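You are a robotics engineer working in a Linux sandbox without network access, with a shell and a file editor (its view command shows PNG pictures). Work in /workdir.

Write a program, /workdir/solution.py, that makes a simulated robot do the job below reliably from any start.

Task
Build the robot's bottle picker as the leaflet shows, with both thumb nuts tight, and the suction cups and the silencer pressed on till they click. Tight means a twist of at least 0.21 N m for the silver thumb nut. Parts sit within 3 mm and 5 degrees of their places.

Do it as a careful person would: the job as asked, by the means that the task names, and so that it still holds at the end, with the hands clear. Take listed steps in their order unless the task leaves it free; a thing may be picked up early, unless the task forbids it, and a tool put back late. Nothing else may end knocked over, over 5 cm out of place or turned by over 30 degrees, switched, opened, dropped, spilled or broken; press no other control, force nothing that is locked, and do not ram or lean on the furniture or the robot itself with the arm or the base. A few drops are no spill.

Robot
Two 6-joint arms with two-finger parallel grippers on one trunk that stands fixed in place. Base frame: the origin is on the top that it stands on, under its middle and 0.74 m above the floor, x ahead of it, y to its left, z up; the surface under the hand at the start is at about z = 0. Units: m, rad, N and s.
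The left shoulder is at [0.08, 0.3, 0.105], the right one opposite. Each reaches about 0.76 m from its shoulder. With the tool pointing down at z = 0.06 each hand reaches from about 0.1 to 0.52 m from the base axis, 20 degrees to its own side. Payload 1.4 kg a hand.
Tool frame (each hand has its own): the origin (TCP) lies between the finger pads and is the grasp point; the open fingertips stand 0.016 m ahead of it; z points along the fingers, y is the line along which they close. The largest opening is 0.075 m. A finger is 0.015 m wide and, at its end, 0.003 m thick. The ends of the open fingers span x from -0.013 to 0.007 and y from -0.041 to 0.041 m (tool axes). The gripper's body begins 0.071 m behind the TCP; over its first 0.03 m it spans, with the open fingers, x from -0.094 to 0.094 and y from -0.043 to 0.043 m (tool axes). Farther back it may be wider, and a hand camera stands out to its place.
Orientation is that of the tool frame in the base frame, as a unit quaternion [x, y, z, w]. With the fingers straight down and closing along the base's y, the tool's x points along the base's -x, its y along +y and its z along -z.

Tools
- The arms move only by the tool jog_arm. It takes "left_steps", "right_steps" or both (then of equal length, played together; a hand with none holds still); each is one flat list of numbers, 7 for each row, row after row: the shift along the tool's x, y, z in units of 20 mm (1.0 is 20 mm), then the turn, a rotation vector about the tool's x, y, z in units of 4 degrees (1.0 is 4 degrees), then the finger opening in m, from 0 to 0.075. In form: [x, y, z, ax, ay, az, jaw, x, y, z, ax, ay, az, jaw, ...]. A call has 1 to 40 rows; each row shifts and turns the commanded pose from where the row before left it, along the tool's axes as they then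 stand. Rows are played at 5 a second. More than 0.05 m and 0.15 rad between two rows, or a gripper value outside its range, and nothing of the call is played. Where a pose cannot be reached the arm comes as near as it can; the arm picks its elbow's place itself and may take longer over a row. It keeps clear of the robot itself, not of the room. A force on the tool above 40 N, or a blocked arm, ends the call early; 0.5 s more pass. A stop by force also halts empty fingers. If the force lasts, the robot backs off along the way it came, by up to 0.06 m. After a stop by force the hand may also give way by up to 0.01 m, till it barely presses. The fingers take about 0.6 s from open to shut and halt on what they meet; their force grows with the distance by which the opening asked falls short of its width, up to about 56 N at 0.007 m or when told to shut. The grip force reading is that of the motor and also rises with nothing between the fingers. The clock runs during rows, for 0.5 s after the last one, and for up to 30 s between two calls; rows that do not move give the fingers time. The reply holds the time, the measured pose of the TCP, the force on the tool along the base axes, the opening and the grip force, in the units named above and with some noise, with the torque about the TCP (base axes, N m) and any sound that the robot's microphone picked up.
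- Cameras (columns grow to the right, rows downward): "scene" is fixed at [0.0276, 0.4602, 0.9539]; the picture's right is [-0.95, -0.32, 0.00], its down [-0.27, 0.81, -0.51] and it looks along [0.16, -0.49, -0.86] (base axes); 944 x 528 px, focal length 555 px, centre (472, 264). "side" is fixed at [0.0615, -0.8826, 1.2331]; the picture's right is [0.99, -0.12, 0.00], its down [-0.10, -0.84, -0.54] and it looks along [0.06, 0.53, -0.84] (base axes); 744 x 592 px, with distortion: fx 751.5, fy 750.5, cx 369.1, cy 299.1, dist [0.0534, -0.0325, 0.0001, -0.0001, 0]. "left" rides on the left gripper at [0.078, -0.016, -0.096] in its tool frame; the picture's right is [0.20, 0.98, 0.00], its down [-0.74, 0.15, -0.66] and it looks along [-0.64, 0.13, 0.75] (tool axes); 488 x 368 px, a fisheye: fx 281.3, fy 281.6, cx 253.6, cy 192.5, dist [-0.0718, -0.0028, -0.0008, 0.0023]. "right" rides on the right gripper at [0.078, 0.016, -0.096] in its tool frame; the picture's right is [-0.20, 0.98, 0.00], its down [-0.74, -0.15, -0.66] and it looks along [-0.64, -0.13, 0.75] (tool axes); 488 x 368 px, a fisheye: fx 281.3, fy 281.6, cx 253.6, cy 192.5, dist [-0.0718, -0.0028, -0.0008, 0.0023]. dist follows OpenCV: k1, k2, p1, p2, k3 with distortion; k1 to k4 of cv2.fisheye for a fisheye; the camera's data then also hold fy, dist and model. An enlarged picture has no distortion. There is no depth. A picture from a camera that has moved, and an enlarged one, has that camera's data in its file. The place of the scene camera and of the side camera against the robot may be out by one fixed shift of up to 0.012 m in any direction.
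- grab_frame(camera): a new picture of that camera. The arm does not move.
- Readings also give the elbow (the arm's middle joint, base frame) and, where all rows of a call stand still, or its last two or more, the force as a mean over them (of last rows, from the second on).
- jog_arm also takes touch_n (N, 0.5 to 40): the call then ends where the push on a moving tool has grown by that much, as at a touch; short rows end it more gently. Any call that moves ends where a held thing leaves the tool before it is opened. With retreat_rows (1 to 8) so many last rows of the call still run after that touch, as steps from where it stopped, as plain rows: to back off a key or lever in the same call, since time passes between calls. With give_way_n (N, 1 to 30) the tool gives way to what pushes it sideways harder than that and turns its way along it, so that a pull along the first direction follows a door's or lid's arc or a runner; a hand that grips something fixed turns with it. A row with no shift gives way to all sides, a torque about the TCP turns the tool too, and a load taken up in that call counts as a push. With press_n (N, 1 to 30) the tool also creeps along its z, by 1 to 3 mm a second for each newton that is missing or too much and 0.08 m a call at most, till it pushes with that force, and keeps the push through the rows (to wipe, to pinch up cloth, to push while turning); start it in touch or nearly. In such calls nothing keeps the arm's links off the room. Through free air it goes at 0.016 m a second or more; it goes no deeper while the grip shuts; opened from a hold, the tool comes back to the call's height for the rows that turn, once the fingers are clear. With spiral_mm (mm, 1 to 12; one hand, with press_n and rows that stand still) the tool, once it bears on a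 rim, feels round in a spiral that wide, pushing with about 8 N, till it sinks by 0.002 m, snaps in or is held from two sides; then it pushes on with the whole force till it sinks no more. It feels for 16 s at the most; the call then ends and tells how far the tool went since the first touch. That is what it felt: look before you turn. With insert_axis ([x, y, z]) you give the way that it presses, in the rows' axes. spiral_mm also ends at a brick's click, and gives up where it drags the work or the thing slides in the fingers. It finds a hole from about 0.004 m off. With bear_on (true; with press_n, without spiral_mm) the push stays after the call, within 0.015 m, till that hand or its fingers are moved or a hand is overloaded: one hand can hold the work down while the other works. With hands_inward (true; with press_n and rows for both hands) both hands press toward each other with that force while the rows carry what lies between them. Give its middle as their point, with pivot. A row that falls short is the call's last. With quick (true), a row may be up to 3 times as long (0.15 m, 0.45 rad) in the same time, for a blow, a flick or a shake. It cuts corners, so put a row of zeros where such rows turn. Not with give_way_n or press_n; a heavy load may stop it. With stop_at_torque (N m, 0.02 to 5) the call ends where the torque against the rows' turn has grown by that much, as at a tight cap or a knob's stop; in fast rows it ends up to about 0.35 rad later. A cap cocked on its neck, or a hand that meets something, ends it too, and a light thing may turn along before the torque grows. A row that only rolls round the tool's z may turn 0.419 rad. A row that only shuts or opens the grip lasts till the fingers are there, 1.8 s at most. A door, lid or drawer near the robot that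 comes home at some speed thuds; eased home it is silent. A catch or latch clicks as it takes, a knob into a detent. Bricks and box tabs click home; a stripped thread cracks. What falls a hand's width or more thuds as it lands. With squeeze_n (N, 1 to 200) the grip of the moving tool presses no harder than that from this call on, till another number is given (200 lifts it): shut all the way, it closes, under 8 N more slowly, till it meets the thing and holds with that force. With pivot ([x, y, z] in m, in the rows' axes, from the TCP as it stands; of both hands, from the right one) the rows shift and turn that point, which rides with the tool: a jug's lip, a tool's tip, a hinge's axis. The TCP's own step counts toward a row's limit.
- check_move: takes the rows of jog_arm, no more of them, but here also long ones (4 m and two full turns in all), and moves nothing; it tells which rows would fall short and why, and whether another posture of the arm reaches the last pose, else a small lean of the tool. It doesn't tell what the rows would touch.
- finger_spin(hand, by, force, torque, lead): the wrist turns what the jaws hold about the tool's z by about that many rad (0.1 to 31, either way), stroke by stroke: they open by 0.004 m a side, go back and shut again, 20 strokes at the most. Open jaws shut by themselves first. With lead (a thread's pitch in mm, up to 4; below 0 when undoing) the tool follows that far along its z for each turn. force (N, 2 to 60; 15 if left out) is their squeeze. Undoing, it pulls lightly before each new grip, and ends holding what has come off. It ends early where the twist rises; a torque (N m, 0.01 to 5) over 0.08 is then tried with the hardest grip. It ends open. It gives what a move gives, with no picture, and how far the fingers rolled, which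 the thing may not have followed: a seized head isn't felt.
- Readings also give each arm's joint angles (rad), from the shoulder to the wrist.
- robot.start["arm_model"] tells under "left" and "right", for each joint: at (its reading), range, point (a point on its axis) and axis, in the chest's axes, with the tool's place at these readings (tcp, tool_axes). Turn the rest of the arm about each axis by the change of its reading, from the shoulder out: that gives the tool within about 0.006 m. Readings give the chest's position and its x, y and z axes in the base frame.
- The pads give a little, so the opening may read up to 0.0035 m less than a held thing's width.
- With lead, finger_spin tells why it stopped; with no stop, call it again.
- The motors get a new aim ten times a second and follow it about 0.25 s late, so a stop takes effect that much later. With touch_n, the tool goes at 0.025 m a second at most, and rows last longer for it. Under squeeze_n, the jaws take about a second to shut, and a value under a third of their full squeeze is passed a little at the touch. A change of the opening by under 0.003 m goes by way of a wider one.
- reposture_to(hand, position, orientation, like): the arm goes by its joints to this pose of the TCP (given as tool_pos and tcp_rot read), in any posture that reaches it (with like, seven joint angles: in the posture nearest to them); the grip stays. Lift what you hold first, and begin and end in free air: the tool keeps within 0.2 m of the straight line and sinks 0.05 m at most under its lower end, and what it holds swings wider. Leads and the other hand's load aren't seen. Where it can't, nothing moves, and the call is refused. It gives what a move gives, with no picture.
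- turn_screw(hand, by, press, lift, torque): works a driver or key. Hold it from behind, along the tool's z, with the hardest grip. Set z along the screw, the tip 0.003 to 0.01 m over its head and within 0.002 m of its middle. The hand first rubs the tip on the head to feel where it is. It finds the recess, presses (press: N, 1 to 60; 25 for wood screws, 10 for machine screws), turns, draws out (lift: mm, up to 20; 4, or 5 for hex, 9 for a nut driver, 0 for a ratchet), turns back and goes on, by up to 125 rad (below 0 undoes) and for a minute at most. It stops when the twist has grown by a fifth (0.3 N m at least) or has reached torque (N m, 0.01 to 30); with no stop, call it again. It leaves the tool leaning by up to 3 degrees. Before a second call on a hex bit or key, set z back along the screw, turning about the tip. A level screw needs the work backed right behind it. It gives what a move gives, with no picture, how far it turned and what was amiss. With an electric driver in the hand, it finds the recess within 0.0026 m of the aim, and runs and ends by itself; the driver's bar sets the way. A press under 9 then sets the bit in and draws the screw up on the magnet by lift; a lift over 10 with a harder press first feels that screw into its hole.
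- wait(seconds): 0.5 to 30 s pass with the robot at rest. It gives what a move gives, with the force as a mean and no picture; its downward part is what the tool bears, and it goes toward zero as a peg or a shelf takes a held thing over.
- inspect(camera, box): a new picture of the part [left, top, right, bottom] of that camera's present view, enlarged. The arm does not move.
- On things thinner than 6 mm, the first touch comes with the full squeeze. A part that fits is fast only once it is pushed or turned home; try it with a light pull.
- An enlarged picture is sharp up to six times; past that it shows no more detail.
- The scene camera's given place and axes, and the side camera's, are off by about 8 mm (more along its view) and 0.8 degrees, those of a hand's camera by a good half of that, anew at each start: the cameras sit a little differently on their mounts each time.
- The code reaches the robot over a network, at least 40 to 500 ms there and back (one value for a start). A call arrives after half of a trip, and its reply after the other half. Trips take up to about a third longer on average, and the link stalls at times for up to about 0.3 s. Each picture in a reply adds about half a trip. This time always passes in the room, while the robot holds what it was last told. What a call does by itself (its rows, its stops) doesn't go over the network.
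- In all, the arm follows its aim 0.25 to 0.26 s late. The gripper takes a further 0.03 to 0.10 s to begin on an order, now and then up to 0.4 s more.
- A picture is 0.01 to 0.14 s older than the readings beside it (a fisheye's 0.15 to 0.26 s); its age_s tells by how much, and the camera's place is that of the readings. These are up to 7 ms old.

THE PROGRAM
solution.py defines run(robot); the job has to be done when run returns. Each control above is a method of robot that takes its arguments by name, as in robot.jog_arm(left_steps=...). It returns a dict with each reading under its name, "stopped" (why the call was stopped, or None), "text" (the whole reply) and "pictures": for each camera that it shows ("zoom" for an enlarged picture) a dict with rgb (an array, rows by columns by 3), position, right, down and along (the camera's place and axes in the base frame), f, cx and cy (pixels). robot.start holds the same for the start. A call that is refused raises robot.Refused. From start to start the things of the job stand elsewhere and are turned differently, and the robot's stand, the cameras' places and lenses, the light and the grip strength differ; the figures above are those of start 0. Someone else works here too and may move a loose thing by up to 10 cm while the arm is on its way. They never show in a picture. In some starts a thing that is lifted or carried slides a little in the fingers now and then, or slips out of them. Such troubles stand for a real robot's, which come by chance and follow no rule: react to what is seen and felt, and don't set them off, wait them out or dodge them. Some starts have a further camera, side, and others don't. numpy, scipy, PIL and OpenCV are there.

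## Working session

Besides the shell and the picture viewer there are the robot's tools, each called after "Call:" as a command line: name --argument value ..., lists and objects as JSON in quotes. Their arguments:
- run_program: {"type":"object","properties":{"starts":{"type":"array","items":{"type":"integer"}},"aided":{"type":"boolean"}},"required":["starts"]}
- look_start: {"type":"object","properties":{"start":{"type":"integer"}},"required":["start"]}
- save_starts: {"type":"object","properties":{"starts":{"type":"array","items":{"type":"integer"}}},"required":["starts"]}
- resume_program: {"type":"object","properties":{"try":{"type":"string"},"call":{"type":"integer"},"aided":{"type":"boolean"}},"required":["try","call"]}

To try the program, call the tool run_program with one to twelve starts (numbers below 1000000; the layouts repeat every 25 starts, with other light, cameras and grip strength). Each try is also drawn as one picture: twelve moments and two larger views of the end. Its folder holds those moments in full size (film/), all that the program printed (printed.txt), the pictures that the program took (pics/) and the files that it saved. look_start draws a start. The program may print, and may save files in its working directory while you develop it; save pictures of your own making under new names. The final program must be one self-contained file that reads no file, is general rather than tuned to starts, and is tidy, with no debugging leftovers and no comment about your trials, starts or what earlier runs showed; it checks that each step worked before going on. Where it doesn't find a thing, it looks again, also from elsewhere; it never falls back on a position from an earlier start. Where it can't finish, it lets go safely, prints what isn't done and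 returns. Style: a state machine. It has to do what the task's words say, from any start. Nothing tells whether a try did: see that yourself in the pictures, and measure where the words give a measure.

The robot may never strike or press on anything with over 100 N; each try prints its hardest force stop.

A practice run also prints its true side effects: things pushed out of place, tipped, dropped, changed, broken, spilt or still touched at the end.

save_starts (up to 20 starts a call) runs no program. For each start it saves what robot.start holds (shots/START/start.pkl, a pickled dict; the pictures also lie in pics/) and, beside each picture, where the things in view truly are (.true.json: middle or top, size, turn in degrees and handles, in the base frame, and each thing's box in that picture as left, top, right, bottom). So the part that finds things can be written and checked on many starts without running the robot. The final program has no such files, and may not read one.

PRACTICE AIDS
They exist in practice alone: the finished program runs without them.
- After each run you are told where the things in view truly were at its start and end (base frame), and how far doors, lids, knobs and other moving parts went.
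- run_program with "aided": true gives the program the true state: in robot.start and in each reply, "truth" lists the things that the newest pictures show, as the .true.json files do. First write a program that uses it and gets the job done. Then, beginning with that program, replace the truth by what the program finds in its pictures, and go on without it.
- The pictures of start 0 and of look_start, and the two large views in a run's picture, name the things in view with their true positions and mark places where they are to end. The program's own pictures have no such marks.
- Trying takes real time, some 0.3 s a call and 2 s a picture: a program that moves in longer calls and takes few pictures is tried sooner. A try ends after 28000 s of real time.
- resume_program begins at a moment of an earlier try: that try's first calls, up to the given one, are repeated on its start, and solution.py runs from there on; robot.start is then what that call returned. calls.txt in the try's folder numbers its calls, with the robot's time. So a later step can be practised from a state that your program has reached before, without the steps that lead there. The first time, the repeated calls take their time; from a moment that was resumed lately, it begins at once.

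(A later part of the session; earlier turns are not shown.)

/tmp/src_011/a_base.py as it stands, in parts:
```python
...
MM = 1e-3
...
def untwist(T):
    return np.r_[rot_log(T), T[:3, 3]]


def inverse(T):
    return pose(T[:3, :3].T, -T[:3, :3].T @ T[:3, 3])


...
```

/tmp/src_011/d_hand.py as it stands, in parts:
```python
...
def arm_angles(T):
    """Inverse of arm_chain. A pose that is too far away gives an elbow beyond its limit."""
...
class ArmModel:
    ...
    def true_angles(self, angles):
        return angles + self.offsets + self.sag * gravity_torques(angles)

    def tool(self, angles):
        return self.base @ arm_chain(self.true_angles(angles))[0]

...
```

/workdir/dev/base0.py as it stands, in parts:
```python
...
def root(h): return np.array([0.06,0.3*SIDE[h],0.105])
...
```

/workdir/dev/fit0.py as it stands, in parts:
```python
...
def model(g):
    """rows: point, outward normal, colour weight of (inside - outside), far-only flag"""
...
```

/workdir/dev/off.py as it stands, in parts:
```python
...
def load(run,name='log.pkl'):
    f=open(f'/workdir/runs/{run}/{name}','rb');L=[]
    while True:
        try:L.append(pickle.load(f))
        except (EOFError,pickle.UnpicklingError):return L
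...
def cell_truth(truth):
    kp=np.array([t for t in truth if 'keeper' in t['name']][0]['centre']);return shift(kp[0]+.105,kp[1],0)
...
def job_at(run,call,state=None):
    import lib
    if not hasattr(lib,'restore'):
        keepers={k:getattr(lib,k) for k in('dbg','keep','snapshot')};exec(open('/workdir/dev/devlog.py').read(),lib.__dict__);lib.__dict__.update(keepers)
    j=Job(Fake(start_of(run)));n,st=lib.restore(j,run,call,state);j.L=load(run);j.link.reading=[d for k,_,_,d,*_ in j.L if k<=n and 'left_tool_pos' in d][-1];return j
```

```bash
cd /workdir && cat src/c_vision.py
```

```text
# -------------------------------------------------------------------------------------------- vision

Fit = namedtuple("Fit", "x information count support")
SIGHT_RANGE = 0.42
UPRIGHT = np.cos(14 * DEG)


def sample(image, pixels):
    pixels = np.asarray(pixels, np.float32)
    values = cv2.remap(image, pixels.reshape(len(pixels), -1, 2), None, cv2.INTER_LINEAR,
                       borderMode=cv2.BORDER_REPLICATE)
    return values.reshape(pixels.shape[:-1] + image.shape[2:])


def pixel_grid(reach, step):
    line = np.arange(-int(reach / step), int(reach / step) + 1) * step
    return np.stack(np.meshgrid(line, line), -1).reshape(-1, 2).astype(np.float32)


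class View:
    """A picture with its lens. `given` is the reported camera pose (base frame), `T` the estimated one."""

    def __init__(self, picture):
        self.rgb = picture["rgb"][..., :3]
        self.image = self.rgb.astype(np.float32)
        self.size = np.array(self.rgb.shape[1::-1])
        u, _, vt = np.linalg.svd(np.array([picture["right"], picture["down"], picture["along"]], float).T)
        self.given = self.T = pose(u @ vt, picture["position"])
        self.focal = np.array([picture["f"], picture.get("fy", picture["f"])], float)
        self.centre = np.array([picture["cx"], picture["cy"]]) - 0.5
        self.fisheye = picture.get("model") == "fisheye"
        k = np.zeros(5) if picture.get("dist") is None else np.array(picture["dist"], float)
        self.warp = np.r_[k[3::-1], 1] if self.fisheye else np.r_[k[[4, 1, 0]], 1]
        self.fields = {}

    @property
    def eye(self):
        return self.T[:3, 3]

    def lens(self, points):
        """Pixels of points in the camera frame."""
        off = np.hypot(points[..., 0], points[..., 1]) + 1e-12
        r = np.arctan2(off, points[..., 2])
        if not self.fisheye:
            r = np.tan(np.minimum(r, 1.5))
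        scale = r * np.polyval(self.warp, np.minimum(r * r, 1.5)) / off
        return points[..., :2] * scale[..., None] * self.focal + self.centre

    def pixels(self, points):
        return self.lens(apply(inverse(self.T), points))

    def rays(self, pixels):
        m = (np.asarray(pixels, float) - self.centre) / self.focal
        r = bent = norm(m)
        for _ in range(6):
            r = bent / np.polyval(self.warp, np.minimum(r * r, 1.5))
        a = (r if self.fisheye else np.arctan(r))[..., None]
        return np.concatenate([unit(m) * np.sin(a), np.cos(a)], -1) @ self.T[:3, :3].T

    def on_plane(self, pixels, z):
        rays = self.rays(pixels)
        return self.eye + rays * (z - self.eye[2]) / np.minimum(rays[..., 2:], -1e-3)

    def inside(self, pixels, border=3):
        ok = ((pixels > border) & (pixels < self.size - 1 - border)).all(-1)
        return ok & (norm(pixels - self.centre) < 0.94 * self.focal[0]) if self.fisheye else ok

    def scale(self, point):
        """Pixels per metre at a point."""
        across = unit(np.cross(point - self.eye, self.T[:3, 1])) * MM
        return norm(self.pixels(point + across) - self.pixels(point)) / MM

    def trace(self, C, edges):
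        """Pixels and left-hand normals of edges whose frame has the pose C in the camera."""
        pixels = self.lens(apply(C, edges[:, :3]))
        along = unit(self.lens(apply(C, edges[:, :3] + 1e-5 * edges[:, 3:6])) - pixels)
        return pixels, along[:, ::-1] * (1, -1)

    def field(self, blur):
        """Edge direction as a doubled angle; its length nears 1 where an edge stands out of the grain."""
        if blur not in self.fields:
            smooth = cv2.GaussianBlur(np.sqrt(self.image + 8), (0, 0), blur)
            gx, gy = cv2.Scharr(smooth, -1, 1, 0), cv2.Scharr(smooth, -1, 0, 1)
            xx, yy, xy = (gx * gx).sum(-1), (gy * gy).sum(-1), (gx * gy).sum(-1)
            floor = max(12 * np.percentile((xx + yy)[::3, ::3], 35), 3 / blur ** 2)
            self.fields[blur] = np.dstack([xx - yy, 2 * xy]) / (xx + yy + np.float32(floor))[..., None]
        return self.fields[blur]

    def slide(self, C, edges, offsets, blur):
        """How well the edges match the picture at each pixel offset, from -1 to 1; all directions count alike."""
        pixels, normals = self.trace(C, edges)
        ok = self.inside(pixels)
        if ok.sum() < 8:
            return np.zeros(len(offsets))
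        rarity = ((normals[ok] @ normals[ok].T) ** 16).sum(1) ** -0.8
        nx, ny = (normals[ok].T * np.sqrt(rarity / rarity.mean())).astype(np.float32)
        found = sample(self.field(blur), pixels[ok, None].astype(np.float32) + offsets)
        return ((nx * nx - ny * ny) @ found[..., 0] + 2 * nx * ny @ found[..., 1]) / (ok.sum() + 5)

    def find_edges(self, pixels, normals, colours, reach):
        """Offsets along the normals to the picture's edges, and which of them were found."""
        steps = np.arange(-reach - 1.5, reach + 1.6, 0.5)
        line = pixels[:, None] + steps[:, None] * normals[:, None]
        along = normals[:, None, ::-1] * (1, -1)
        profile = sum(sample(self.image, line + k * along) for k in (-1, 0, 1)) / 3
        change, steps = profile[:, 4:] - profile[:, :-4], steps[2:-2]
        strength = np.where(colours.any(1)[:, None], (change * colours[:, None]).sum(-1), norm(change) / 1.7)
        before, peak, after = strength[:, :-2], strength[:, 1:-1], strength[:, 2:]
        merit = np.sqrt(np.maximum(peak, 0)) * np.exp(-0.5 * (steps[1:-1] / reach) ** 2)
        merit *= (peak >= before) & (peak >= after) & (peak > 3.5)
        rows, best = np.arange(len(pixels)), merit.argmax(1)
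        a, b, c = before[rows, best], peak[rows, best], after[rows, best]
        return steps[best + 1] + 0.25 * (a - c) / np.minimum(a - 2 * b + c, -1e-6), merit[rows, best] > 0

    def fit(self, edges_at, pose_at, sigma, reaches, start=None):
        """Fits parameters with zero-mean priors so that a model's edges lie on the picture's.

        pose_at(x) is the model's pose in the camera and edges_at(x) its visible edges.
        """
        sigma = np.asarray(sigma, float)
        x = np.zeros(len(sigma)) if start is None else np.array(start, float)
        result = Fit(x, np.zeros((len(x), len(x))), 0, 0.0)
        for reach in reaches:
            edges = edges_at(x)
            pixels, normals = self.trace(pose_at(x), edges)
            ok = self.inside(pixels)
            if ok.sum() < 8:
                break
            edges, pixels, normals = edges[ok], pixels[ok], normals[ok]
            offsets, found = self.find_edges(pixels, normals, edges[:, 6:], reach)
            slopes = np.array([((self.lens(apply(pose_at(x + 1e-5 * e), edges[:, :3])) - pixels) * normals).sum(1)
                               for e in np.eye(len(x))]).T / 1e-5
            step = np.zeros(len(x))
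            for width in np.geomspace(reach / 2, max(reach / 6, 0.4), 5):
                weight = found / (1 + ((offsets - slopes @ step) / width) ** 2) / max(width, 0.6) ** 2
                information = slopes.T @ (slopes * weight[:, None])
                step = np.linalg.solve(information + np.diag(sigma ** -2),
                                       slopes.T @ (weight * offsets) - x / sigma ** 2)
            x = x + step
            agree = found & (abs(offsets - slopes @ step) < 0.8)
            result = Fit(x, information, int(agree.sum()), float(agree.mean()))
        return result


def seen_edges(shape, T, eye, solids):
    """A part's edges, in its own frame, that neither it nor the solids hide."""
    edges = shape.edges(apply(inverse(T), eye))
    return edges[~hidden(apply(T, edges[:, :3]), eye, solids)]


def peaks(scores, places, apart, count):
    """Indices of the best scores whose places lie apart from each other."""
    scores, found = np.array(scores, float), []
    while len(found) < count and np.isfinite(scores).any():
        found.append(int(scores.argmax()))
        scores[norm(places - places[found[-1]]) < apart] = -np.inf
    return found


def locate_camera(view, landmarks, turn, move):
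    """Corrects view.T, uncertain by about `turn` and `move`, on landmarks(eye). Returns the fit."""
    guess, starts, reaches = view.T, [np.zeros(6)], (3, 2, 2)
    edges = landmarks(view.eye)
    edges = edges[view.inside(view.pixels(edges[:, :3]))]
    if len(edges) < 20:
        return Fit(starts[0], np.zeros((6, 6)), 0, 0.0)
    distance = np.median(norm(edges[:, :3] - view.eye))
    doubt = 2.5 * view.focal[0] * np.hypot(turn, move / distance)
    if doubt > 3:
        offsets = pixel_grid(min(doubt, 80), 2)
        rolls = np.arange(-round(turn / 0.015), round(turn / 0.015) + 1) * 0.03
        zooms = np.arange(-round(move / distance / 0.03), round(move / distance / 0.03) + 1) * 0.04 * distance
        trials = [twist([0, 0, roll, 0, 0, zoom]) for roll in rolls for zoom in zooms]
        scores = np.array([view.slide(inverse(guess @ trial), edges[::1 + len(edges) // 250], offsets, 2.0)
                           for trial in trials])
        starts = [untwist(trials[scores[:, k].argmax()] @ twist([*(offsets[k] / view.focal)[::-1] * (1, -1), 0, 0, 0, 0]))
                  for k in peaks(scores.max(0), offsets, 14, min(len(rolls), 8))]
        reaches = (10, 8, 6, 4, 3, 2, 2)[0 if len(rolls) > 1 else 2:]
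    fit = max((view.fit(lambda x: landmarks(apply(guess, x[3:])), lambda x: inverse(guess @ twist(x)),
                        [turn] * 3 + [move] * 3, reaches, start) for start in starts),
              key=lambda fit: fit.count * fit.support)
    view.T = guess @ twist(fit.x)
    return fit


def table_grid(xs, ys, spacing, z=0.0):
    return np.stack(np.meshgrid(np.arange(*xs, spacing), np.arange(*ys, spacing), z), -1).reshape(-1, 3)


def scan(view, edges_from, places, yaws):
    """The likeliest poses, among level ones, of a large thing that shows edges_from(eye)."""
    trials = []
    for yaw in yaws:
        scores = []
        for strip in np.array_split(places, 9):
            T = pose(rot_z(yaw), strip.mean(0))
            edges = edges_from(apply(inverse(T), view.eye))
            edges = place_edges(T, edges[::1 + len(edges) // 200])
            nx, ny = view.trace(inverse(view.T), edges)[1].T
            pixels = view.pixels(edges[:, None, :3] + strip - T[:3, 3])
            found = sample(view.field(1.8), pixels) * view.inside(pixels)[..., None]
            scores.extend(((nx * nx - ny * ny) @ found[..., 0] + 2 * nx * ny @ found[..., 1]) / len(edges))
        trials += [(scores[k], yaw, k) for k in peaks(scores, places, 0.02, 4)]
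    return [pose(rot_z(yaw), places[k]) for _, yaw, k in sorted(trials)[-6:]]


def find_cell(view, landmarks):
    """Looks for the fixture all over the table in a fixed camera's picture. Sets view.T; returns the fit."""
    view.T, results = view.given, []
    for cell in scan(view, landmarks, table_grid((0.15, 0.55), (-0.45, 0.45), 0.005), np.arange(-20, 21, 4) * DEG):
        guess = inverse(cell) @ view.given
        fit = view.fit(lambda x: landmarks(guess[:3, 3]), lambda x: inverse(guess @ twist(x)),
                       [0.015] * 3 + [0.02] * 3, (5, 4, 3, 2, 2))
        results.append((fit, guess @ twist(fit.x)))
    fit, view.T = max(results, key=lambda result: result[0].count)
    return fit


def find_large(view, shape, near, reach):
    """Looks for the leaflet or the keeper plate round a pose. Returns its pose and the fit."""
    x, y, z = near[:3, 3]
    places = table_grid((x - reach, x + reach), (y - reach, y + reach), 0.005, z)
    return max((locate_part(view, shape, T, (0.003, 0.01, 0.03, 0.02, 0.02, 0.002), [], 0.01)
                for T in scan(view, shape.edges, places, rot_log(near)[2] + np.arange(-24, 25, 3) * DEG)),
               key=lambda result: result[1].count)


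def locate_part(view, shape, guess, sigma, solids, search=0.0, axes=np.eye(3)):
    """Fits a part's pose. sigma is its uncertainty as a twist about its middle, along the given axes.

    With a search it is first slid over the picture by up to that many metres. Returns the pose and the fit.
    """
    middle = pose(axes, apply(guess, UP * shape.height / 2))
    camera, scale, body = inverse(view.T), view.scale(middle[:3, 3]), inverse(middle) @ guess

    def pose_at(x):
        return middle @ twist(x) @ body

    def edges_at(x):
        return seen_edges(shape, pose_at(x), view.eye, solids)

    start = np.zeros(6)
    if search:
        loose = np.array(sigma[3:])
        for reach, step, blur in ((search * scale, max(2, search * scale / 30), 2.0), (5, 1, 1.2)):
            offsets = pixel_grid(reach, step)
            offset = offsets[view.slide(camera @ pose_at(start), edges_at(start), offsets, blur).argmax()]
            goal = view.pixels(apply(middle, start[3:])) + offset
            for _ in range(3):
                here = view.pixels(apply(middle, start[3:]))
                slopes = (view.pixels(apply(middle, start[3:] + MM * np.eye(3))) - here).T / MM
                start[3:] += loose * (np.linalg.pinv(slopes * loose) @ (goal - here))
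    fit = view.fit(edges_at, lambda x: camera @ pose_at(x), sigma,
                   [max(2, k * scale * MM) for k in (1.2, 0.8, 0.5, 0.3, 0.3)], start)
    return pose_at(fit.x), fit


def match(view, shape, T, solids):
    """How well a part at a pose explains the picture: near 1 if it is there, near 0 on the bare table."""
    edges = seen_edges(shape, T, view.eye, solids)
    if len(edges) < 0.3 * len(seen_edges(shape, T, view.eye, [])):
        return 0.0
    red, green, _ = sample(view.image, view.pixels(apply(T, 0.8 * edges[:, :3] + 0.1 * UP * shape.height))).T
    if (np.mean(red > 1.6 * green) > 0.5) != (shape is CUP):
        return 0.0
    blur = round(float(np.clip(view.scale(T[:3, 3]) * 0.35 * MM, 0.7, 1.6)), 1)
    return float(view.slide(inverse(view.T) @ T, edges, pixel_grid(0, 1), blur)[0])


def spot(view, solids, least):
    """Points on the table where something stands out that is none of the solids, the plainest first."""
    columns, rows = (np.arange(1.5, size, 4) for size in view.size)
    pixels = np.stack(np.meshgrid(columns, rows), -1).reshape(-1, 2)
    ground = view.on_plane(pixels, MM)
    bare = view.inside(pixels) & ((ground[:, :2] > TABLE[0]) & (ground[:, :2] < TABLE[1])).all(1)
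    bare[bare] = ~hidden(ground[bare], view.eye, solids)
    bare = cv2.resize(bare.reshape(len(rows), -1).astype(np.uint8), view.rgb.shape[1::-1])
    edge = cv2.erode(bare, np.ones((11, 11), np.uint8)) * (norm(view.field(1.0)) > 0.85)
    sums = cv2.integral(np.dstack([edge, view.field(1.0) * edge[..., None]])).astype(np.float32)
    places = table_grid(*TABLE.T, 0.008, 0.014)
    places = places[view.inside(view.pixels(places), 8) & (norm(places - view.eye) < SIGHT_RANGE)]
    if not len(places):
        return []
    centres, half = view.pixels(places) + 0.5, 0.018 * view.focal[0] / norm(places - view.eye)[:, None]
    around = sum(a * b * sample(sums, centres + half * (a, b)) for a in (-1, 1) for b in (-1, 1)) / (2 * half) ** 1.5
    curved, points = around[:, 0] - norm(around[:, 1:]), []
    for k in peaks(curved, places, 0.04, 20):
        if curved[k] > least:
            points.append(np.average(places, 0, around[:, 0] ** 2 * (norm(places - places[k]) < 0.03)))
    return points


def identify(view, point, solids, floor=0.0, reach=0.028):
    """Which small part stands or lies near a point, on a floor, and how. Returns its shape and pose, or None."""
    pixel, camera, scale = view.pixels(point), inverse(view.T), view.scale(point)
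    blur = max(1, round(scale * 0.7 * MM))
    offsets, best = pixel_grid(reach * scale, 1.2 * blur), (0.0, 0.0, None, None)
    for standing in (True, False):
        for shape in SMALL_PARTS:
            trials, foot = [], shift(z=-shape.height / 2)
            for tilt in [0] if standing else shape.tilts:
                for yaw in np.arange(0, 360 if 0 < tilt < 3 else 1, 6 if shape.height > 0.04 else 15) * DEG:
                    rotation = rot_z(yaw) @ rot_y(tilt)
                    height = floor + shape.resting(rotation)
                    T = pose(rotation, view.on_plane(pixel, height)) @ foot
                    scores = view.slide(camera @ T, seen_edges(shape, T, view.eye, [])[::2], offsets, blur)
                    trials += [(scores[k], pose(rotation, view.on_plane(pixel + offsets[k], height)) @ foot)
                               for k in peaks(scores, offsets, 4 * blur, 3 if standing else 1)]
            for _, T in sorted(trials, key=lambda trial: -trial[0])[:5]:
                T = refine(view, shape, T, solids)
                score, middle = match(view, shape, T, solids), apply(T, UP * shape.height / 2)
                evidence = (score - (0.25 if standing else 0.3)) * len(seen_edges(shape, T, view.eye, solids)) ** 0.5
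                if evidence > best[0] and all(solid.distance(middle) > 0 for solid in solids):
                    best = evidence, score, shape, T
        if best[1] > 0.65:
            break
    _, score, shape, T = best
    dbg("identify", point / MM, shape and (shape.name, round(score, 2), apply(T, UP * shape.height / 2) / MM, int(angle_between(T[:3, 2], UP) / DEG)))
    keep("part", T=view.T, P=T, shape=shape and shape.name, score=score, kind="identify")
    return (shape, T) if shape and score > shape.least_match else None


def refine(view, shape, T, solids):
    """The pose of a part at rest, from a close guess."""
    if T[2, 2] > UPRIGHT:
        return locate_part(view, shape, T, (0.02, 0.02, 1e-4, 0.02, 0.02, 0.002), solids)[0]
    for _ in range(2):
        T = locate_part(view, shape, T, (0.12, 0.12, 0.12, 0.02, 0.02, 0.003), solids)[0]
    return T
```

```bash
cd /workdir && cat dev/build.py dev/devlog.py && cat dev/mock.py && cat dev/off.py dev/show.py
```

```text
"""build.py [files...]: core + harness + experiment files;  build.py dev: whole program with harness;  build.py final"""
import sys,glob,re,ast
src=sorted(glob.glob('/workdir/src/*.py'));a=sys.argv[1:]
text='\n\n'.join(open(f).read() for f in src)
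if a==['final']:
    lines=text.split('\n');drop=set()
    for n in ast.walk(ast.parse(text)):
        if isinstance(n,ast.Expr) and isinstance(n.value,ast.Call) and getattr(n.value.func,'id','') in('dbg','keep','snapshot'):drop|=set(range(n.lineno-1,n.end_lineno))
    out='\n'.join(l for i,l in enumerate(lines) if i not in drop)
else:
    out=text+open('/workdir/dev/devlog.py').read()+''.join('\n'+open('/workdir/'+f).read() for f in a if f.endswith('.py'))+'\n_run=run\ndef run(robot): _run(Logged(robot))\n'
    for r in [x[7:].split(':') for x in a if x.startswith('resume=')]:
        out+='def _run(robot):\n    job=Job(robot);n,state=restore(job,%r,%s,%r);job.run(state)\n'%(r[0],r[1],(r[2:] or [None])[0])
open('/workdir/dev/lib.py','w').write(text+'\nnp.set_printoptions(precision=2,suppress=True,linewidth=200)\ndef dbg(*a):pass\ndef keep(*a,**k):pass\ndef snapshot(*a):pass\n')
if a!=['lib']:
    G={};code=compile(out,'solution.py','exec');exec(code,G)
    import dis,builtins
    def walk(c):
        for i in dis.get_instructions(c):
            if i.opname=='LOAD_GLOBAL' and i.argval not in G and not hasattr(builtins,i.argval): print('UNDEFINED',i.argval,'in',c.co_name)
        for k in c.co_consts:
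            if hasattr(k,'co_code'): walk(k)
    walk(code);open('/workdir/solution.py','w').write(out)

# ---- development harness
import pickle as _pk, time as _tm
np.set_printoptions(precision=2, suppress=True, linewidth=200)
cv2.setNumThreads(1)
_LOG = {}
def dbg(*a):
    if 'f' not in _LOG: _LOG['f'] = open('dbg.txt', 'w')
    print('[%d]' % _LOG.get('n', 0), *[round(float(x), 2) if isinstance(x, (float, np.floating)) else x for x in a], file=_LOG['f'], flush=True)
def keep(tag, **kw):
    if 'k' not in _LOG: _LOG['k'] = open('keep.pkl', 'wb')
    _pk.dump((_LOG.get('n', 0), tag, kw), _LOG['k']); _LOG['k'].flush()
def _named():
    return {k: v for k, v in globals().items() if k in ('STEM', 'NUT', 'CUP', 'SILENCER', 'KEEPER', 'LEAFLET', 'KEEPER_REST') or (isinstance(v, type) and k[0] != '_' and k not in ('Rotation', 'ConvexHull'))}
def snapshot(job, state):
    """the job's state at the start of each state, for resuming and offline study"""
    import io, zlib
    names = {id(v): k for k, v in _named().items()}; names[id(job.link)] = 'LINK'
    class P(_pk.Pickler):
        def persistent_id(s, o):
            return 'NONE' if isinstance(o, np.ndarray) and o.ndim == 3 and o.size > 1e5 else names.get(id(o))
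    b = io.BytesIO(); P(b).dump(job.__dict__)
    if 's' not in _LOG: _LOG['s'] = open('snap.pkl', 'wb')
    _pk.dump((_LOG.get('n', 0), state, zlib.compress(b.getvalue())), _LOG['s']); _LOG['s'].flush()
def restore(job, folder, call, state=None):
    import io, zlib
    f = open('/workdir/runs/%s/snap.pkl' % folder, 'rb'); names = dict(_named(), LINK=job.link, NONE=None)
    class U(_pk.Unpickler):
        def persistent_load(s, k): return names[k]
    while True:
        n, st, data = _pk.load(f)
        if n >= call and state in (None, st):
            job.__dict__.update(U(io.BytesIO(zlib.decompress(data))).load()); return n, st
_STD = ('t:', 'left_', 'right_', 'chest', 'left joints', 'right joints', 'taken')
class Logged:
    def __init__(s, robot):
        s.r = robot; s.start = robot.start; s.Refused = robot.Refused; s.f = open('log.pkl', 'wb'); _LOG['n'] = 0; s.put('start', {}, robot.start)
    def put(s, name, kw, r):
        d = {k: v for k, v in r.items() if k != 'pictures'}
        d['pictures'] = {c: {k: v for k, v in p.items() if k != 'rgb'} for c, p in r.get('pictures', {}).items()}
        if 'truth' in r: _LOG['truth'] = r['truth']
        _pk.dump((_LOG['n'], name, kw, d, None, _tm.time()), s.f); s.f.flush()
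        odd = [l for l in r['text'].split('\n') if not l.startswith(_STD) and 'times; it has' not in l]
        if odd or r.get('stopped'): dbg('   >>', name, {k: v for k, v in kw.items() if 'steps' not in k}, odd)
    def __getattr__(s, name):
        def f(**kw):
            _LOG['n'] += 1; r = getattr(s.r, name)(**kw); s.put(name, kw, r); return r
        return f
"""kinematic mock: planner and state logic on saved or random layouts. mock.py [-v] start..."""
from off import *
import lib,collections,traceback
SH={'cup stem':STEM,'suction cup':CUP,'silver thumb nut':NUT,'exhaust silencer':SILENCER}
LEAF={0:(152,35,0),1:(172,10,-35),2:(160,-42,85),3:(172,-7,-38),4:(163,-31,-33),5:(105,-60,0),6:(178,-3,5),7:(171,-59,27),8:(178,-21,16),9:(156,-40,15),10:(164,21,-28),11:(153,28,115)}
class Rob:
    class Refused(Exception):pass
    def __init__(s,start):s.start=start;s.r={k:v for k,v in start.items() if k!='pictures'};s.r['text']='';s.r['stopped']=None;s.n=0
    def jog_arm(s,**k):
        s.n+=1;r=s.r=dict(s.r)
        for h in('left','right'):
            if h+'_steps' in k:
                T=pose(Rotation.from_quat(r[h+'_tcp_rot']).as_matrix(),r[h+'_tool_pos']);rows=np.reshape(k[h+'_steps'],(-1,7))
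                for x in rows:
                    assert norm(x[:3])*.02<=.05 and norm(x[3:6])*4*DEG<=.15;T=T@twist(np.r_[x[3:6]*4*DEG,x[:3]*.02])
                r[h+'_tcp_rot']=Rotation.from_matrix(T[:3,:3]).as_quat();r[h+'_tool_pos']=T[:3,3];r['t']+=len(rows)*.2+.8
                if x[6]>0: r[h+'_width']=x[6]
        return r
def layout(st):
    s=pickle.load(open(f'/workdir/shots/{st%12}/start.pkl','rb'));tr={}
    for f in glob.glob(f'/workdir/shots/{st%12}/pics/*.true.json'):
        j=json.load(open(f));j=j if isinstance(j,list) else j.get('things',j)
        for t in j: tr[(t['name'],tuple(t['centre']))]=t
    B=inverse(cell_truth(list(tr.values())));P=[];rng=np.random.default_rng(st)
    if st>=12: B=B@shift(*rng.uniform(-.025,.025,2),0)
    w=World();x,y,a=LEAF[st%12];L=pose(rot_z(a*MM),(x*MM,y*MM,0));w.leaflet.put(L);w.add_robot(B,[B@shift(.06,y,0) for y in(-.3,.3)])
    for t in tr.values():
        if t['name'] in SH:
            sh=SH[t['name']];c=apply(inverse(cell_truth(list(tr.values()))),t['centre']);tilt=t['tilt']*DEG*(t['tilt']>8)
            for k in range(200):
                if st>=12: tilt=rng.choice(sh.tilts)*(rng.random()<.15);c=c+np.r_[rng.normal(0,.012,2),0]
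                R=rot_z(rng.uniform(0,7))@rot_y(tilt);T=pose(R,(*c[:2],sh.resting(R) if st>=12 or k>100 else c[2]))@shift(z=-sh.height/2)
                if clearance(apply(T,sh.points),w.solids())>(-.001 if st<12 else .003):break
            w.parts.append(Part(sh,T));P.append((sh,T))
    return s,B,L,P
class MJ(Job):
    def find_fixture(s):
        s.world.leaflet.put(s.L);s.hands=l,r=[Hand(s.link,n,s.B) for n in('left','right')];l.other,r.other=r,l;s.world.add_robot(s.B,[h.model.base for h in s.hands])
        for h in s.hands:h.model.sightings=[0]*6
        for sh,T in s.P:s.world.parts.append(Part(sh,T))
        return 'choose'
    def search(s):
        print('   STUCK',[(p.shape.name,(p.middle*1e3).round(),round(p.T[2,2],2),[round(norm((p.T-h.model.base)[:2,3]),2) for h in s.hands]) for p in s.gone]);return 'finish'
    def forget(s,*p):s.gone=p;Job.forget(s,*p)
    def look_at(s,part):return part
    def close_on(s,hand,part,P,grip):s.link.robot.r[hand.name+'_width']=grip.width-.0015;Job.close_on(s,hand,part,P,grip)
    def clicked(s):return True
    def screw(s):s.let_go(s.site.T);return 'check'
lib.sight=lambda *a:None;lib.measure_hold=lambda *a:True;lib.locate_part=lambda v,sh,T,*a:(T,None);lib.match=lambda *a:1
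class V:T=np.eye(4)
Hand.look=lambda *a:V();lib.sight=Hand.look
if __name__=='__main__':
  for st in [int(a) for a in sys.argv[1:] if a!='-v']:
    s,B,L,P=layout(st);r=Rob(s);j=MJ(r);j.B,j.L,j.P=B,L,P;C=collections.Counter();t=time.time();leans=[]
    def d(*a):
        if a[0]=='STATE':
            C[a[1]]+=1
            if a[1]=='fit' and slant(j.hand.hold)>.1:leans.append(j.hand.held.shape.name[-3:]+str(round(slant(j.hand.hold)/DEG)))
        if '-v' in sys.argv and a[0] in('STATE','grasp'):print(*a)
    lib.dbg=d
    try:j.run()
    except Exception:traceback.print_exc(-3)
    print(st,'calls',r.n,'t %d cpu %d'%(r.r['t'],time.time()-t),{k:v for k,v in C.items() if k in('set_down','hand_over','recover','lay_down')},leans,flush=True)
"""offline helpers"""
import sys,json,glob,os,pickle,time
sys.path.insert(0,'/workdir/dev')
from lib import *
from PIL import Image
def load(run,name='log.pkl'):
    f=open(f'/workdir/runs/{run}/{name}','rb');L=[]
    while True:
        try:L.append(pickle.load(f))
        except (EOFError,pickle.UnpicklingError):return L
def picture(f):
    d=json.load(open(f[:-4]+'.json'));d['rgb']=np.array(Image.open(f).convert('RGB'));return d
def view(f):
    v=View(picture(f));v.file=f;return v
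def files(run):
    return sorted([f for f in glob.glob(f'/workdir/runs/{run}/pics/*.png') if not os.path.basename(f).startswith('000')],key=lambda f:int(os.path.basename(f).split('_')[0]))
def views(run):
    L=load(run);fs=files(run);out=[];k=0
    for n,name,kw,d,tag,t in L:
        if 'left_tool_pos' in d: last=d
        if name in('grab_frame','inspect') and k<len(fs):
            v=view(fs[k]);k+=1;v.n=n;v.cam=kw['camera'];v.zoom=name=='inspect';v.read=last;v.truth=d.get('truth');out.append(v)
    return out
def start_of(run):
    s=load(run)[0][3]
    for c in s['pictures']: s['pictures'][c]['rgb']=picture(f'/workdir/runs/{run}/pics/000_{c}.png')['rgb']
    return s
class Fake:
    def __init__(s,start): s.start=start
def cell_truth(truth):
    kp=np.array([t for t in truth if 'keeper' in t['name']][0]['centre']);return shift(kp[0]+.105,kp[1],0)
def draw(v,items,k=2,C=None):
    """items: list of (edges in cell frame, colour)"""
    im=cv2.resize(np.ascontiguousarray(v.rgb),None,fx=k,fy=k,interpolation=cv2.INTER_CUBIC)
    for e,col in items:
        for u in v.pixels(e[:,:3]):
            if np.isfinite(u).all() and abs(u).max()<5000: cv2.circle(im,tuple(int(x) for x in ((u+.5)*k-.5)*16),12,col,-1,cv2.LINE_AA,4)
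    return im
def sheet(ims,out,cols,labels=None,scale=1):
    if scale!=1: ims=[cv2.resize(i,None,fx=scale,fy=scale,interpolation=cv2.INTER_AREA) for i in ims]
    h=max(i.shape[0] for i in ims);w=max(i.shape[1] for i in ims);M=np.zeros((h*((len(ims)+cols-1)//cols),w*cols,3),np.uint8)
    for k,i in enumerate(ims):
        i=np.ascontiguousarray(i).copy()
        if labels: cv2.putText(i,str(labels[k]),(3,14),0,.45,(0,0,0),3,cv2.LINE_AA);cv2.putText(i,str(labels[k]),(3,14),0,.45,(255,255,0),1,cv2.LINE_AA)
        M[k//cols*h:k//cols*h+i.shape[0],k%cols*w:k%cols*w+i.shape[1]]=i
    Image.fromarray(M).save(out)
def job_at(run,call,state=None):
    import lib
    if not hasattr(lib,'restore'):
        keepers={k:getattr(lib,k) for k in('dbg','keep','snapshot')};exec(open('/workdir/dev/devlog.py').read(),lib.__dict__);lib.__dict__.update(keepers)
    j=Job(Fake(start_of(run)));n,st=lib.restore(j,run,call,state);j.L=load(run);j.link.reading=[d for k,_,_,d,*_ in j.L if k<=n and 'left_tool_pos' in d][-1];return j
"""show.py run cols scale calls...: pictures of those calls with the fits drawn in"""
from off import *
def show(run,calls,k=1):
    K=load(run,'keep.pkl') if os.path.exists(f'/workdir/runs/{run}/keep.pkl') else [];L=load(run);fs=files(run)
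    idx=[n for n,name,*_ in L if name in('grab_frame','inspect')];S={s.name:s for s in(STEM,CUP,NUT,SILENCER,KEEPER)};ims=[]
    for c in calls:
        c=max(n for n in idx if n<=c);v=view(fs[idx.index(c)]);items=[]
        for n,tag,kw in K:
            if n==c and tag=="part" and kw["shape"]:
                v.T=kw['T'];items.append((place_edges(kw['P'],seen_edges(S[kw['shape']],kw['P'],v.eye,[])),(0,255,0)))
            if n==c and tag=='view' and 'edges' in kw:
                v.T=kw['T'];items.append((kw['edges'],(255,0,255)))
        ims.append(draw(v,items,k))
    return ims
if __name__=='__main__':
    ims=[];lab=[]
    for a in sys.argv[3:]:
        if '_' in a: run=a
        else: ims+=show(run,[int(a)]);lab.append(run+' '+a)
    sheet(ims,'/workdir/pics/m1.png',int(sys.argv[1]),lab,float(sys.argv[2]))
```

```bash
cd /workdir; ls runs; ls runs/011_start0
```

```text
002_start0
003_start2
003_start3
004_start0
005_start0
005_start11
005_start6
006_start0
007_start0
008_start0
009_start0
009_start1
009_start6
009_start7
010_start10
010_start3
010_start6
010_start8
010_start9
011_start0
011_start10
011_start2
011_start6
calls.txt
dbg.txt
film
film.png
keep.pkl
log.pkl
pics
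printed.txt
snap.pkl
solution.py
```

```bash
cd /workdir && grep -h '>>' runs/011_start*/dbg.txt | sed 's/^\[[0-9]*\]//' | sed 's/[0-9.]\+/N/g' | sort | uniq -c | sort -rn | head -30; grep -n -m3 -B8 -A6 'out of reach' runs/011_start2/dbg.txt | cut -c1-260 | head -60
```

```text
     29     >> jog_arm {} ["right hand out of reach, approached as far as the arm can: row N (row N: the arm would meet the robot's body; short by N m and N rad)"]
     26     >> jog_arm {} ["left hand out of reach, approached as far as the arm can: row N (row N: the arm would meet the robot's body; short by N m and N rad)"]
     11     >> jog_arm {'touch_n': N} ["stopped in row N (right hand): the force on the tool changed by as much as was asked; the commanded pose now lies on the row's line, as far along as the tool got"]
     10     >> jog_arm {'touch_n': N} ["stopped in row N (left hand): the force on the tool changed by as much as was asked; the commanded pose now lies on the row's line, as far along as the tool got"]
      8     >> jog_arm {'stop_at_torque': N} ['stopped in row N (right hand): the torque grew by the amount asked; the commanded pose is now the measured one']
      5     >> jog_arm {'touch_n': N} ['heard: snap', "stopped in row N (right hand): the force on the tool changed by as much as was asked; the commanded pose now lies on the row's line, as far along as the tool got"]
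      4     >> jog_arm {} ['left hand out of reach, approached as far as the arm can: row N (row N: joint N at its end (N is at the shoulder); short by N m and N rad)']
      2     >> jog_arm {'stop_at_torque': N} ['stopped in row N (left hand): the torque grew by the amount asked; the commanded pose is now the measured one']
      1     >> jog_arm {} ['heard: thud', 'stopped in row N (left hand): the held thing left the tool; the commanded pose is now the measured one']
      1     >> jog_arm {'touch_n': N} ['heard: snap']
      1     >> jog_arm {'touch_n': N} ['heard: snap', "stopped in row N (left hand): the force on the tool changed by as much as was asked; the commanded pose now lies on the row's line, as far along as the tool got"]
302-[326] tighten 1.81 [-1.5 -1.8  0.2] [ 0.09 -0.11  0.4 ] 0.05
303-[327] tighten 1.8 [-1.  -1.6  0.1] [ 0.1  -0.01  0.51] 0.05
304-[330] STATE check right 604.6
305-[331] sight right 161 0.84 [-3.48 -3.08 -3.45  0.09 -0.79 -0.43]
306-[331] check thumb nut at y = -175 mm 0.63 [ 1.58 -0.58 -0.    0.2  -0.13  1.01]
307-[331] STATE choose right 604.6
308-[331] grasp right 2.53 [-156.79 -144.37    7.98] [ 0.04 -0.42  1.   -0.62  0.   -0.02]
309-[331] STATE fetch right 604.6
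310:[332]    >> jog_arm {} ["right hand out of reach, approached as far as the arm can: row 20 (row 20: the arm would meet the robot's body; short by 0.009 m and 0.0 rad)"]
311-[332] TROUBLE the right hand did not get through: None
312-[332] STATE recover right 609.8
313-[332] STATE choose right 609.8
314-[332] grasp right 2.53 [-156.79 -144.37    7.98] [ 0.04 -0.42  1.   -0.62  0.   -0.02]
315-[332] STATE fetch right 609.8
316:[334]    >> jog_arm {} ["right hand out of reach, approached as far as the arm can: row 4 (row 4: the arm would meet the robot's body; short by 0.021 m and 0.0 rad)"]
317-[334] TROUBLE the right hand did not get through: None
318-[334] STATE recover right 612.2
319-[334] STATE choose right 612.2
320-[334] grasp right 2.53 [-156.79 -144.37    7.98] [ 0.04 -0.42  1.   -0.62  0.   -0.02]
321-[334] STATE fetch right 612.2
322:[335]    >> jog_arm {} ["right hand out of reach, approached as far as the arm can: row 5 (row 5: the arm would meet the robot's body; short by 0.019 m and 0.0 rad)"]
323-[335] TROUBLE the right hand did not get through: None
324-[335] STATE recover right 614.0
325-[335] STATE choose right 614.0
326-[335] grasp right 2.53 [-156.79 -144.37    7.98] [ 0.04 -0.42  1.   -0.62  0.   -0.02]
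327-[335] STATE fetch right 614.0
328-[336]    >> jog_arm {} ["right hand out of reach, approached as far as the arm can: row 5 (row 5: the arm would meet the robot's body; short by 0.02 m and 0.0 rad)"]
```

```bash
cd /workdir && grep -n 'TROUBLE' runs/011_start6/dbg.txt | head -8; python3 - <<'E'
import sys;sys.path.insert(0,'dev')
from off import *
s=load('011_start6')[0][3]
am=s['arm_model']['left']
for k in am: print(k,np.array(am[k]).round(3).tolist() if not isinstance(am[k],str) else am[k])
E
```

```text
123:[124] TROUBLE the left hand did not get through: None
129:[126] TROUBLE the left hand did not get through: None
135:[127] TROUBLE the left hand did not get through: None
147:[132] TROUBLE the fingers met something on their way down to the cup stem
257:[253] TROUBLE the left hand did not get through: None
263:[254] TROUBLE the left hand did not get through: None
269:[255] TROUBLE the left hand did not get through: None
275:[256] TROUBLE the left hand did not get through: None
at [0.003, 0.429, 0.0, 1.355, 1.351, 1.566, 0.008]
range [[-2.583, 3.019], [-1.536, 2.059], [0.0, 0.0], [0.035, 3.054], [-1.536, 1.536], [0.035, 3.107], [-2.059, 2.059]]
point [[0.06, 0.3, -0.041], [0.08, 0.3, 0.0], [0.08, 0.3, 0.0], [0.19, 0.3, 0.24], [0.442, 0.299, 0.247], [0.482, 0.298, 0.173], [0.443, 0.298, 0.138]]
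axis [[0.0, 0.0, -1.0], [0.004, 1.0, 0.0], [0.0, 0.0, 0.0], [0.004, 1.0, 0.0], [0.004, 1.0, 0.0], [1.0, -0.004, 0.007], [-0.007, 0.005, 1.0]]Traceback (most recent call last):
  File "<stdin>", line 5, in <module>
numpy._core._exceptions._UFuncOutputCastingError: Cannot cast ufunc 'multiply' output from dtype('float64') to dtype('bool') with casting rule 'same_kind'
```

```bash
cd /workdir && sed -n 116,160p runs/011_start6/dbg.txt | cut -c1-240; python3 - <<'E'
import sys;sys.path.insert(0,'dev')
from off import *
L=load('011_start6')
for n,name,kw,d,*_ in L:
    if 122<=n<=134 and 'left_tool_pos' in d: print(n,name,len(kw.get('left_steps',[]))//7,d['left_tool_pos'],d['left_joint angles'],d['left_force'],d['left_ft_torque'])
E
```

```text
[120] feel [ 0.11 -0.82 -0.11] [-1.1  1.1 -1.1]
[122] STATE check left 245.1
[123] sight left 238 0.83 [ 2.69  1.85 -1.63  0.66  0.65  0.33]
[123] check cup stem at y = -25 mm 0.86 [-1.74 -2.51  0.    0.3  -0.2   0.08]
[123] STATE choose left 245.1
[123] grasp left 1.17 [117.86 -59.01  26.09] [-0.82  0.86 -0.67 -0.35  0.02 -1.57]
[123] STATE fetch left 245.1
[124] TROUBLE the left hand did not get through: None
[124] STATE recover left 251.4
[124] STATE choose left 251.4
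[124] grasp left 1.17 [117.86 -59.01  26.09] [-0.82  0.86 -0.67 -0.35  0.02 -1.57]
[124] STATE fetch left 251.4
[126]    >> jog_arm {} ['left hand out of reach, approached as far as the arm can: row 1 (row 1: joint 4 at its end (1 is at the shoulder); short by 0.01 m and 0.052 rad)']
[126] TROUBLE the left hand did not get through: None
[126] STATE recover left 254.1
[126] STATE choose left 254.1
[126] grasp left 1.17 [117.86 -59.01  26.09] [-0.82  0.86 -0.67 -0.35  0.02 -1.57]
[126] STATE fetch left 254.1
[127]    >> jog_arm {} ['left hand out of reach, approached as far as the arm can: row 1 (row 1: joint 4 at its end (1 is at the shoulder); short by 0.012 m and 0.07 rad)']
[127] TROUBLE the left hand did not get through: None
[127] STATE recover left 255.9
[127] STATE choose left 255.9
[127] grasp left 1.17 [117.86 -59.01  26.09] [-0.82  0.86 -0.67 -0.35  0.02 -1.57]
[127] STATE fetch left 255.9
[128]    >> jog_arm {} ['left hand out of reach, approached as far as the arm can: row 1 (row 1: joint 4 at its end (1 is at the shoulder); short by 0.005 m and 0.035 rad)']
[129] identify [117.86 -59.01  26.09] ('cup stem', 0.83, array([114.35, -61.6 ,  28.6 ]), 1)
[130]    >> jog_arm {} ['left hand out of reach, approached as far as the arm can: row 1 (row 1: joint 4 at its end (1 is at the shoulder); short by 0.009 m and 0.052 rad)']
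[131]    >> jog_arm {'touch_n': 6} ["stopped in row 7 (left hand): the force on the tool changed by as much as was asked; the commanded pose now lies on the row's line, as far along as the tool got"]
[131] feel [-9.11 16.38 32.22] [-1.6  1.5 -0.6]
[132]    >> jog_arm {'touch_n': 6} ["stopped in row 3 (left hand): the force on the tool changed by as much as was asked; the commanded pose now lies on the row's line, as far along as the tool got"]
[132] feel [-9.67 16.22 31.08] [-1.6  1.5 -0.8]
[132] TROUBLE the fingers met something on their way down to the cup stem
[132] STATE recover left 263.7
[132] STATE choose left 263.7
[132] grasp left 3.1 [-41.02 172.62  27.29] [-0.38 -0.26  0.78 -0.92  0.11  0.34]
[132] STATE fetch left 263.7
[134] identify [-41.02 172.62  27.29] ('cup stem', 0.83, array([-43.01, 173.98,  27.98]), 0)
[136]    >> jog_arm {'touch_n': 6} ["stopped in row 12 (left hand): the force on the tool changed by as much as was asked; the commanded pose now lies on the row's line, as far along as the tool got"]
[136] feel [-1.8  -1.13  0.02] [ 0.  -0.3  0.1]
[137] settle [-1.86 -0.19 -0.18] 1.87
[138] shut 12.5 [-1.2 -0.4  0.5]
[138] STATE choose left 279.9
[138] STATE fit left 279.9
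[140] sight left 196 0.81 [ 0.68  5.54 -1.89  0.62  1.02  0.71]
[140] hold cup stem [0.61 0.6 ] 0.61 [-1.34  4.1   8.29 -1.26  0.18  0.19]
122 jog_arm 6 [0.3243, -0.0026, 0.1233] [0.853, 0.543, 0.0, 1.124, 1.312, 1.583, 0.04] [-1.1, 1.5, -0.3] [0.0, 0.0, -0.02]
124 jog_arm 20 [0.4589, -0.059, 0.1042] [0.819, 0.888, 0.0, 0.668, 1.306, 1.585, -1.566] [0.5, -0.8, -1.0] [-0.19, -0.18, -0.02]
125 jog_arm 1 [0.4826, -0.0813, 0.1416] [0.815, 0.916, 0.0, 0.522, 1.258, 1.587, -1.567] [-2.6, 3.3, -2.8] [-0.44, -0.42, 0.02]
126 jog_arm 6 [0.4632, -0.065, 0.1235] [0.822, 0.871, 0.0, 0.641, 1.293, 1.585, -1.567] [0.2, -1.2, -2.4] [-0.43, -0.4, 0.0]
127 jog_arm 6 [0.4547, -0.0554, 0.1231] [0.82, 0.843, 0.0, 0.681, 1.321, 1.587, -1.567] [-2.5, 1.5, -3.1] [-0.35, -0.35, 0.02]
128 jog_arm 6 [0.4473, -0.0456, 0.1166] [0.819, 0.822, 0.0, 0.731, 1.335, 1.585, -1.567] [1.0, -1.2, -0.3] [-0.36, -0.29, 0.0]
130 jog_arm 3 [0.4399, -0.0377, 0.103] [0.819, 0.819, 0.0, 0.782, 1.344, 1.59, -1.571] [-2.3, 1.4, -1.3] [-0.33, -0.26, 0.03]
131 jog_arm 13 [0.4306, -0.0241, 0.0864] [0.819, 0.805, 0.0, 0.866, 1.346, 1.602, -1.569] [-1.6, 1.5, -0.6] [0.0, -0.02, 0.0]
132 jog_arm 11 [0.43, -0.0243, 0.0852] [0.82, 0.805, 0.0, 0.873, 1.342, 1.604, -1.569] [-1.6, 1.5, -0.8] [0.02, 0.02, 0.0]
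133 jog_arm 28 [0.2913, 0.2118, 0.0984] [0.372, -0.293, 0.0, 2.187, 0.86, 1.669, 0.332] [0.0, 0.3, 0.9] [-0.01, -0.01, 0.03]
```

```bash
cd /workdir && python3 dev/build.py lib && python3 - <<'E'
import sys;sys.path.insert(0,'dev')
from off import *
np.set_printoptions(precision=3)
j=job_at('011_start6',123);h=j.hands[0];L=j.L
C=cell_truth(L[0][3]['truth']);print(C[:3,3]);print(h.model.x/MM)
print('model base in base frame',untwist(C@h.model.base), h.root[:3,3])
for n,name,kw,d,*_ in L:
    if 122<=n<=134 and 'left_tool_pos' in d:
        j.link.reading=d;T=h.model.tool(h.angles)
        print(n,h.angles,h.model.true_angles(h.angles)[3],arm_angles(inverse(h.root)@C@T),d['left_ft_torque'])
for run in('011_start0','011_start2','011_start6','011_start10'):
  j=job_at(run,200);C=cell_truth(j.L[0][3]['truth'])
  for h in j.hands:
    print(run,h.name,len(h.model.sightings),'off',h.model.offsets,'base',untwist(inverse(h.root)@C@h.model.base),'home err',untwist(inverse(h.home)@C@h.model.tool(h.home_angles)))
E
```

```text
[0.34 0.05 0.  ]
[  6.89  -7.51 -14.49 145.02 -24.54  17.81  11.26   0.18   6.89  31.77  28.47  -9.54  10.5    2.92  -1.29   2.8    3.27  -2.2   -0.    -0.15   0.5    4.02  -3.5    0.  ]
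model base in base frame [0.01 0.   0.01 0.09 0.3  0.1 ] [0.06 0.3  0.1 ]
122 [-0.85  0.54 -0.45 -0.26  0.01  0.04] -0.11334285479666648 [-0.79  0.66 -0.58 -0.09 -0.    0.  ] [0.0, 0.0, -0.02]
124 [-0.82  0.89 -0.91 -0.26  0.01 -1.57] -0.1111680712215494 [-0.76  1.14 -1.33  0.07 -0.01 -1.59] [-0.19, -0.18, -0.02]
125 [-0.82  0.92 -1.06 -0.31  0.02 -1.57] -0.15262572151815818 [-0.76  1.1  -1.33 -0.05 -0.01 -1.59] [-0.44, -0.42, 0.02]
126 [-0.82  0.87 -0.92 -0.28  0.01 -1.57] -0.12988628962964904 [-0.76  1.11 -1.33  0.04 -0.01 -1.6 ] [-0.43, -0.4, 0.0]
127 [-0.82  0.85 -0.9  -0.25  0.02 -1.57] -0.0963653738660681 [-0.76  1.1  -1.33  0.09 -0.01 -1.6 ] [-0.35, -0.35, 0.02]
128 [-0.82  0.82 -0.84 -0.23  0.01 -1.57] -0.0823040368681485 [-0.76  1.11 -1.33  0.13 -0.01 -1.6 ] [-0.36, -0.29, 0.0]
130 [-0.82  0.82 -0.79 -0.23  0.02 -1.57] -0.07841596630686413 [-0.76  1.03 -1.14  0.06 -0.   -1.6 ] [-0.33, -0.26, 0.03]
131 [-0.82  0.81 -0.71 -0.22  0.03 -1.57] -0.07600476905344722 [-0.76  0.98 -0.98  0.03  0.02 -1.6 ] [0.0, -0.02, 0.0]
132 [-0.82  0.81 -0.7  -0.23  0.03 -1.57] -0.07936604588296158 [-0.76  0.98 -0.97  0.02  0.02 -1.6 ] [0.02, 0.02, 0.0]
133 [-0.37 -0.3   0.62 -0.71  0.1   0.33] -0.5607736237971911 [-0.31 -0.17  0.56 -0.63  0.07  0.3 ] [-0.01, -0.01, 0.03]
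011_start0 left 15 off [-0.    0.01 -0.02  0.01 -0.01 -0.  ] base [ 0.   -0.01  0.01 -0.    0.   -0.  ] home err [ 0.01 -0.   -0.    0.   -0.    0.  ]
011_start0 right 19 off [-0.    0.   -0.01  0.   -0.03  0.04] base [ 0.   -0.01  0.01 -0.    0.   -0.  ] home err [ 0.03 -0.01 -0.05 -0.   -0.    0.  ]
011_start2 left 10 off [ 0.    0.01 -0.01  0.   -0.   -0.01] base [ 0.   -0.02 -0.    0.    0.   -0.  ] home err [ 0.    0.    0.02  0.   -0.    0.  ]
011_start2 right 23 off [ 0.   -0.   -0.01  0.06 -0.   -0.01] base [-0.   -0.01 -0.    0.01 -0.   -0.01] home err [0.   0.05 0.01 0.   0.   0.  ]
011_start6 left 21 off [ 0.01 -0.01 -0.01  0.14 -0.02  0.02] base [ 0.01 -0.    0.01  0.03  0.   -0.01] home err [ 0.01  0.14 -0.03  0.   -0.    0.  ]
011_start6 right 13 off [ 0.   -0.   -0.01 -0.01  0.01 -0.05] base [-0.   -0.01 -0.   -0.   -0.   -0.  ] home err [-0.01 -0.01  0.05  0.    0.    0.  ]
011_start10 left 19 off [-0.    0.   -0.01  0.05  0.01 -0.02] base [-0.   -0.01 -0.    0.01 -0.   -0.  ] home err [-0.01  0.05  0.02  0.    0.   -0.  ]
011_start10 right 26 off [ 0.   -0.   -0.02  0.   -0.01  0.01] base [ 0.   -0.01  0.   -0.    0.   -0.01] home err [ 0.01 -0.02 -0.01  0.    0.    0.  ]
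```

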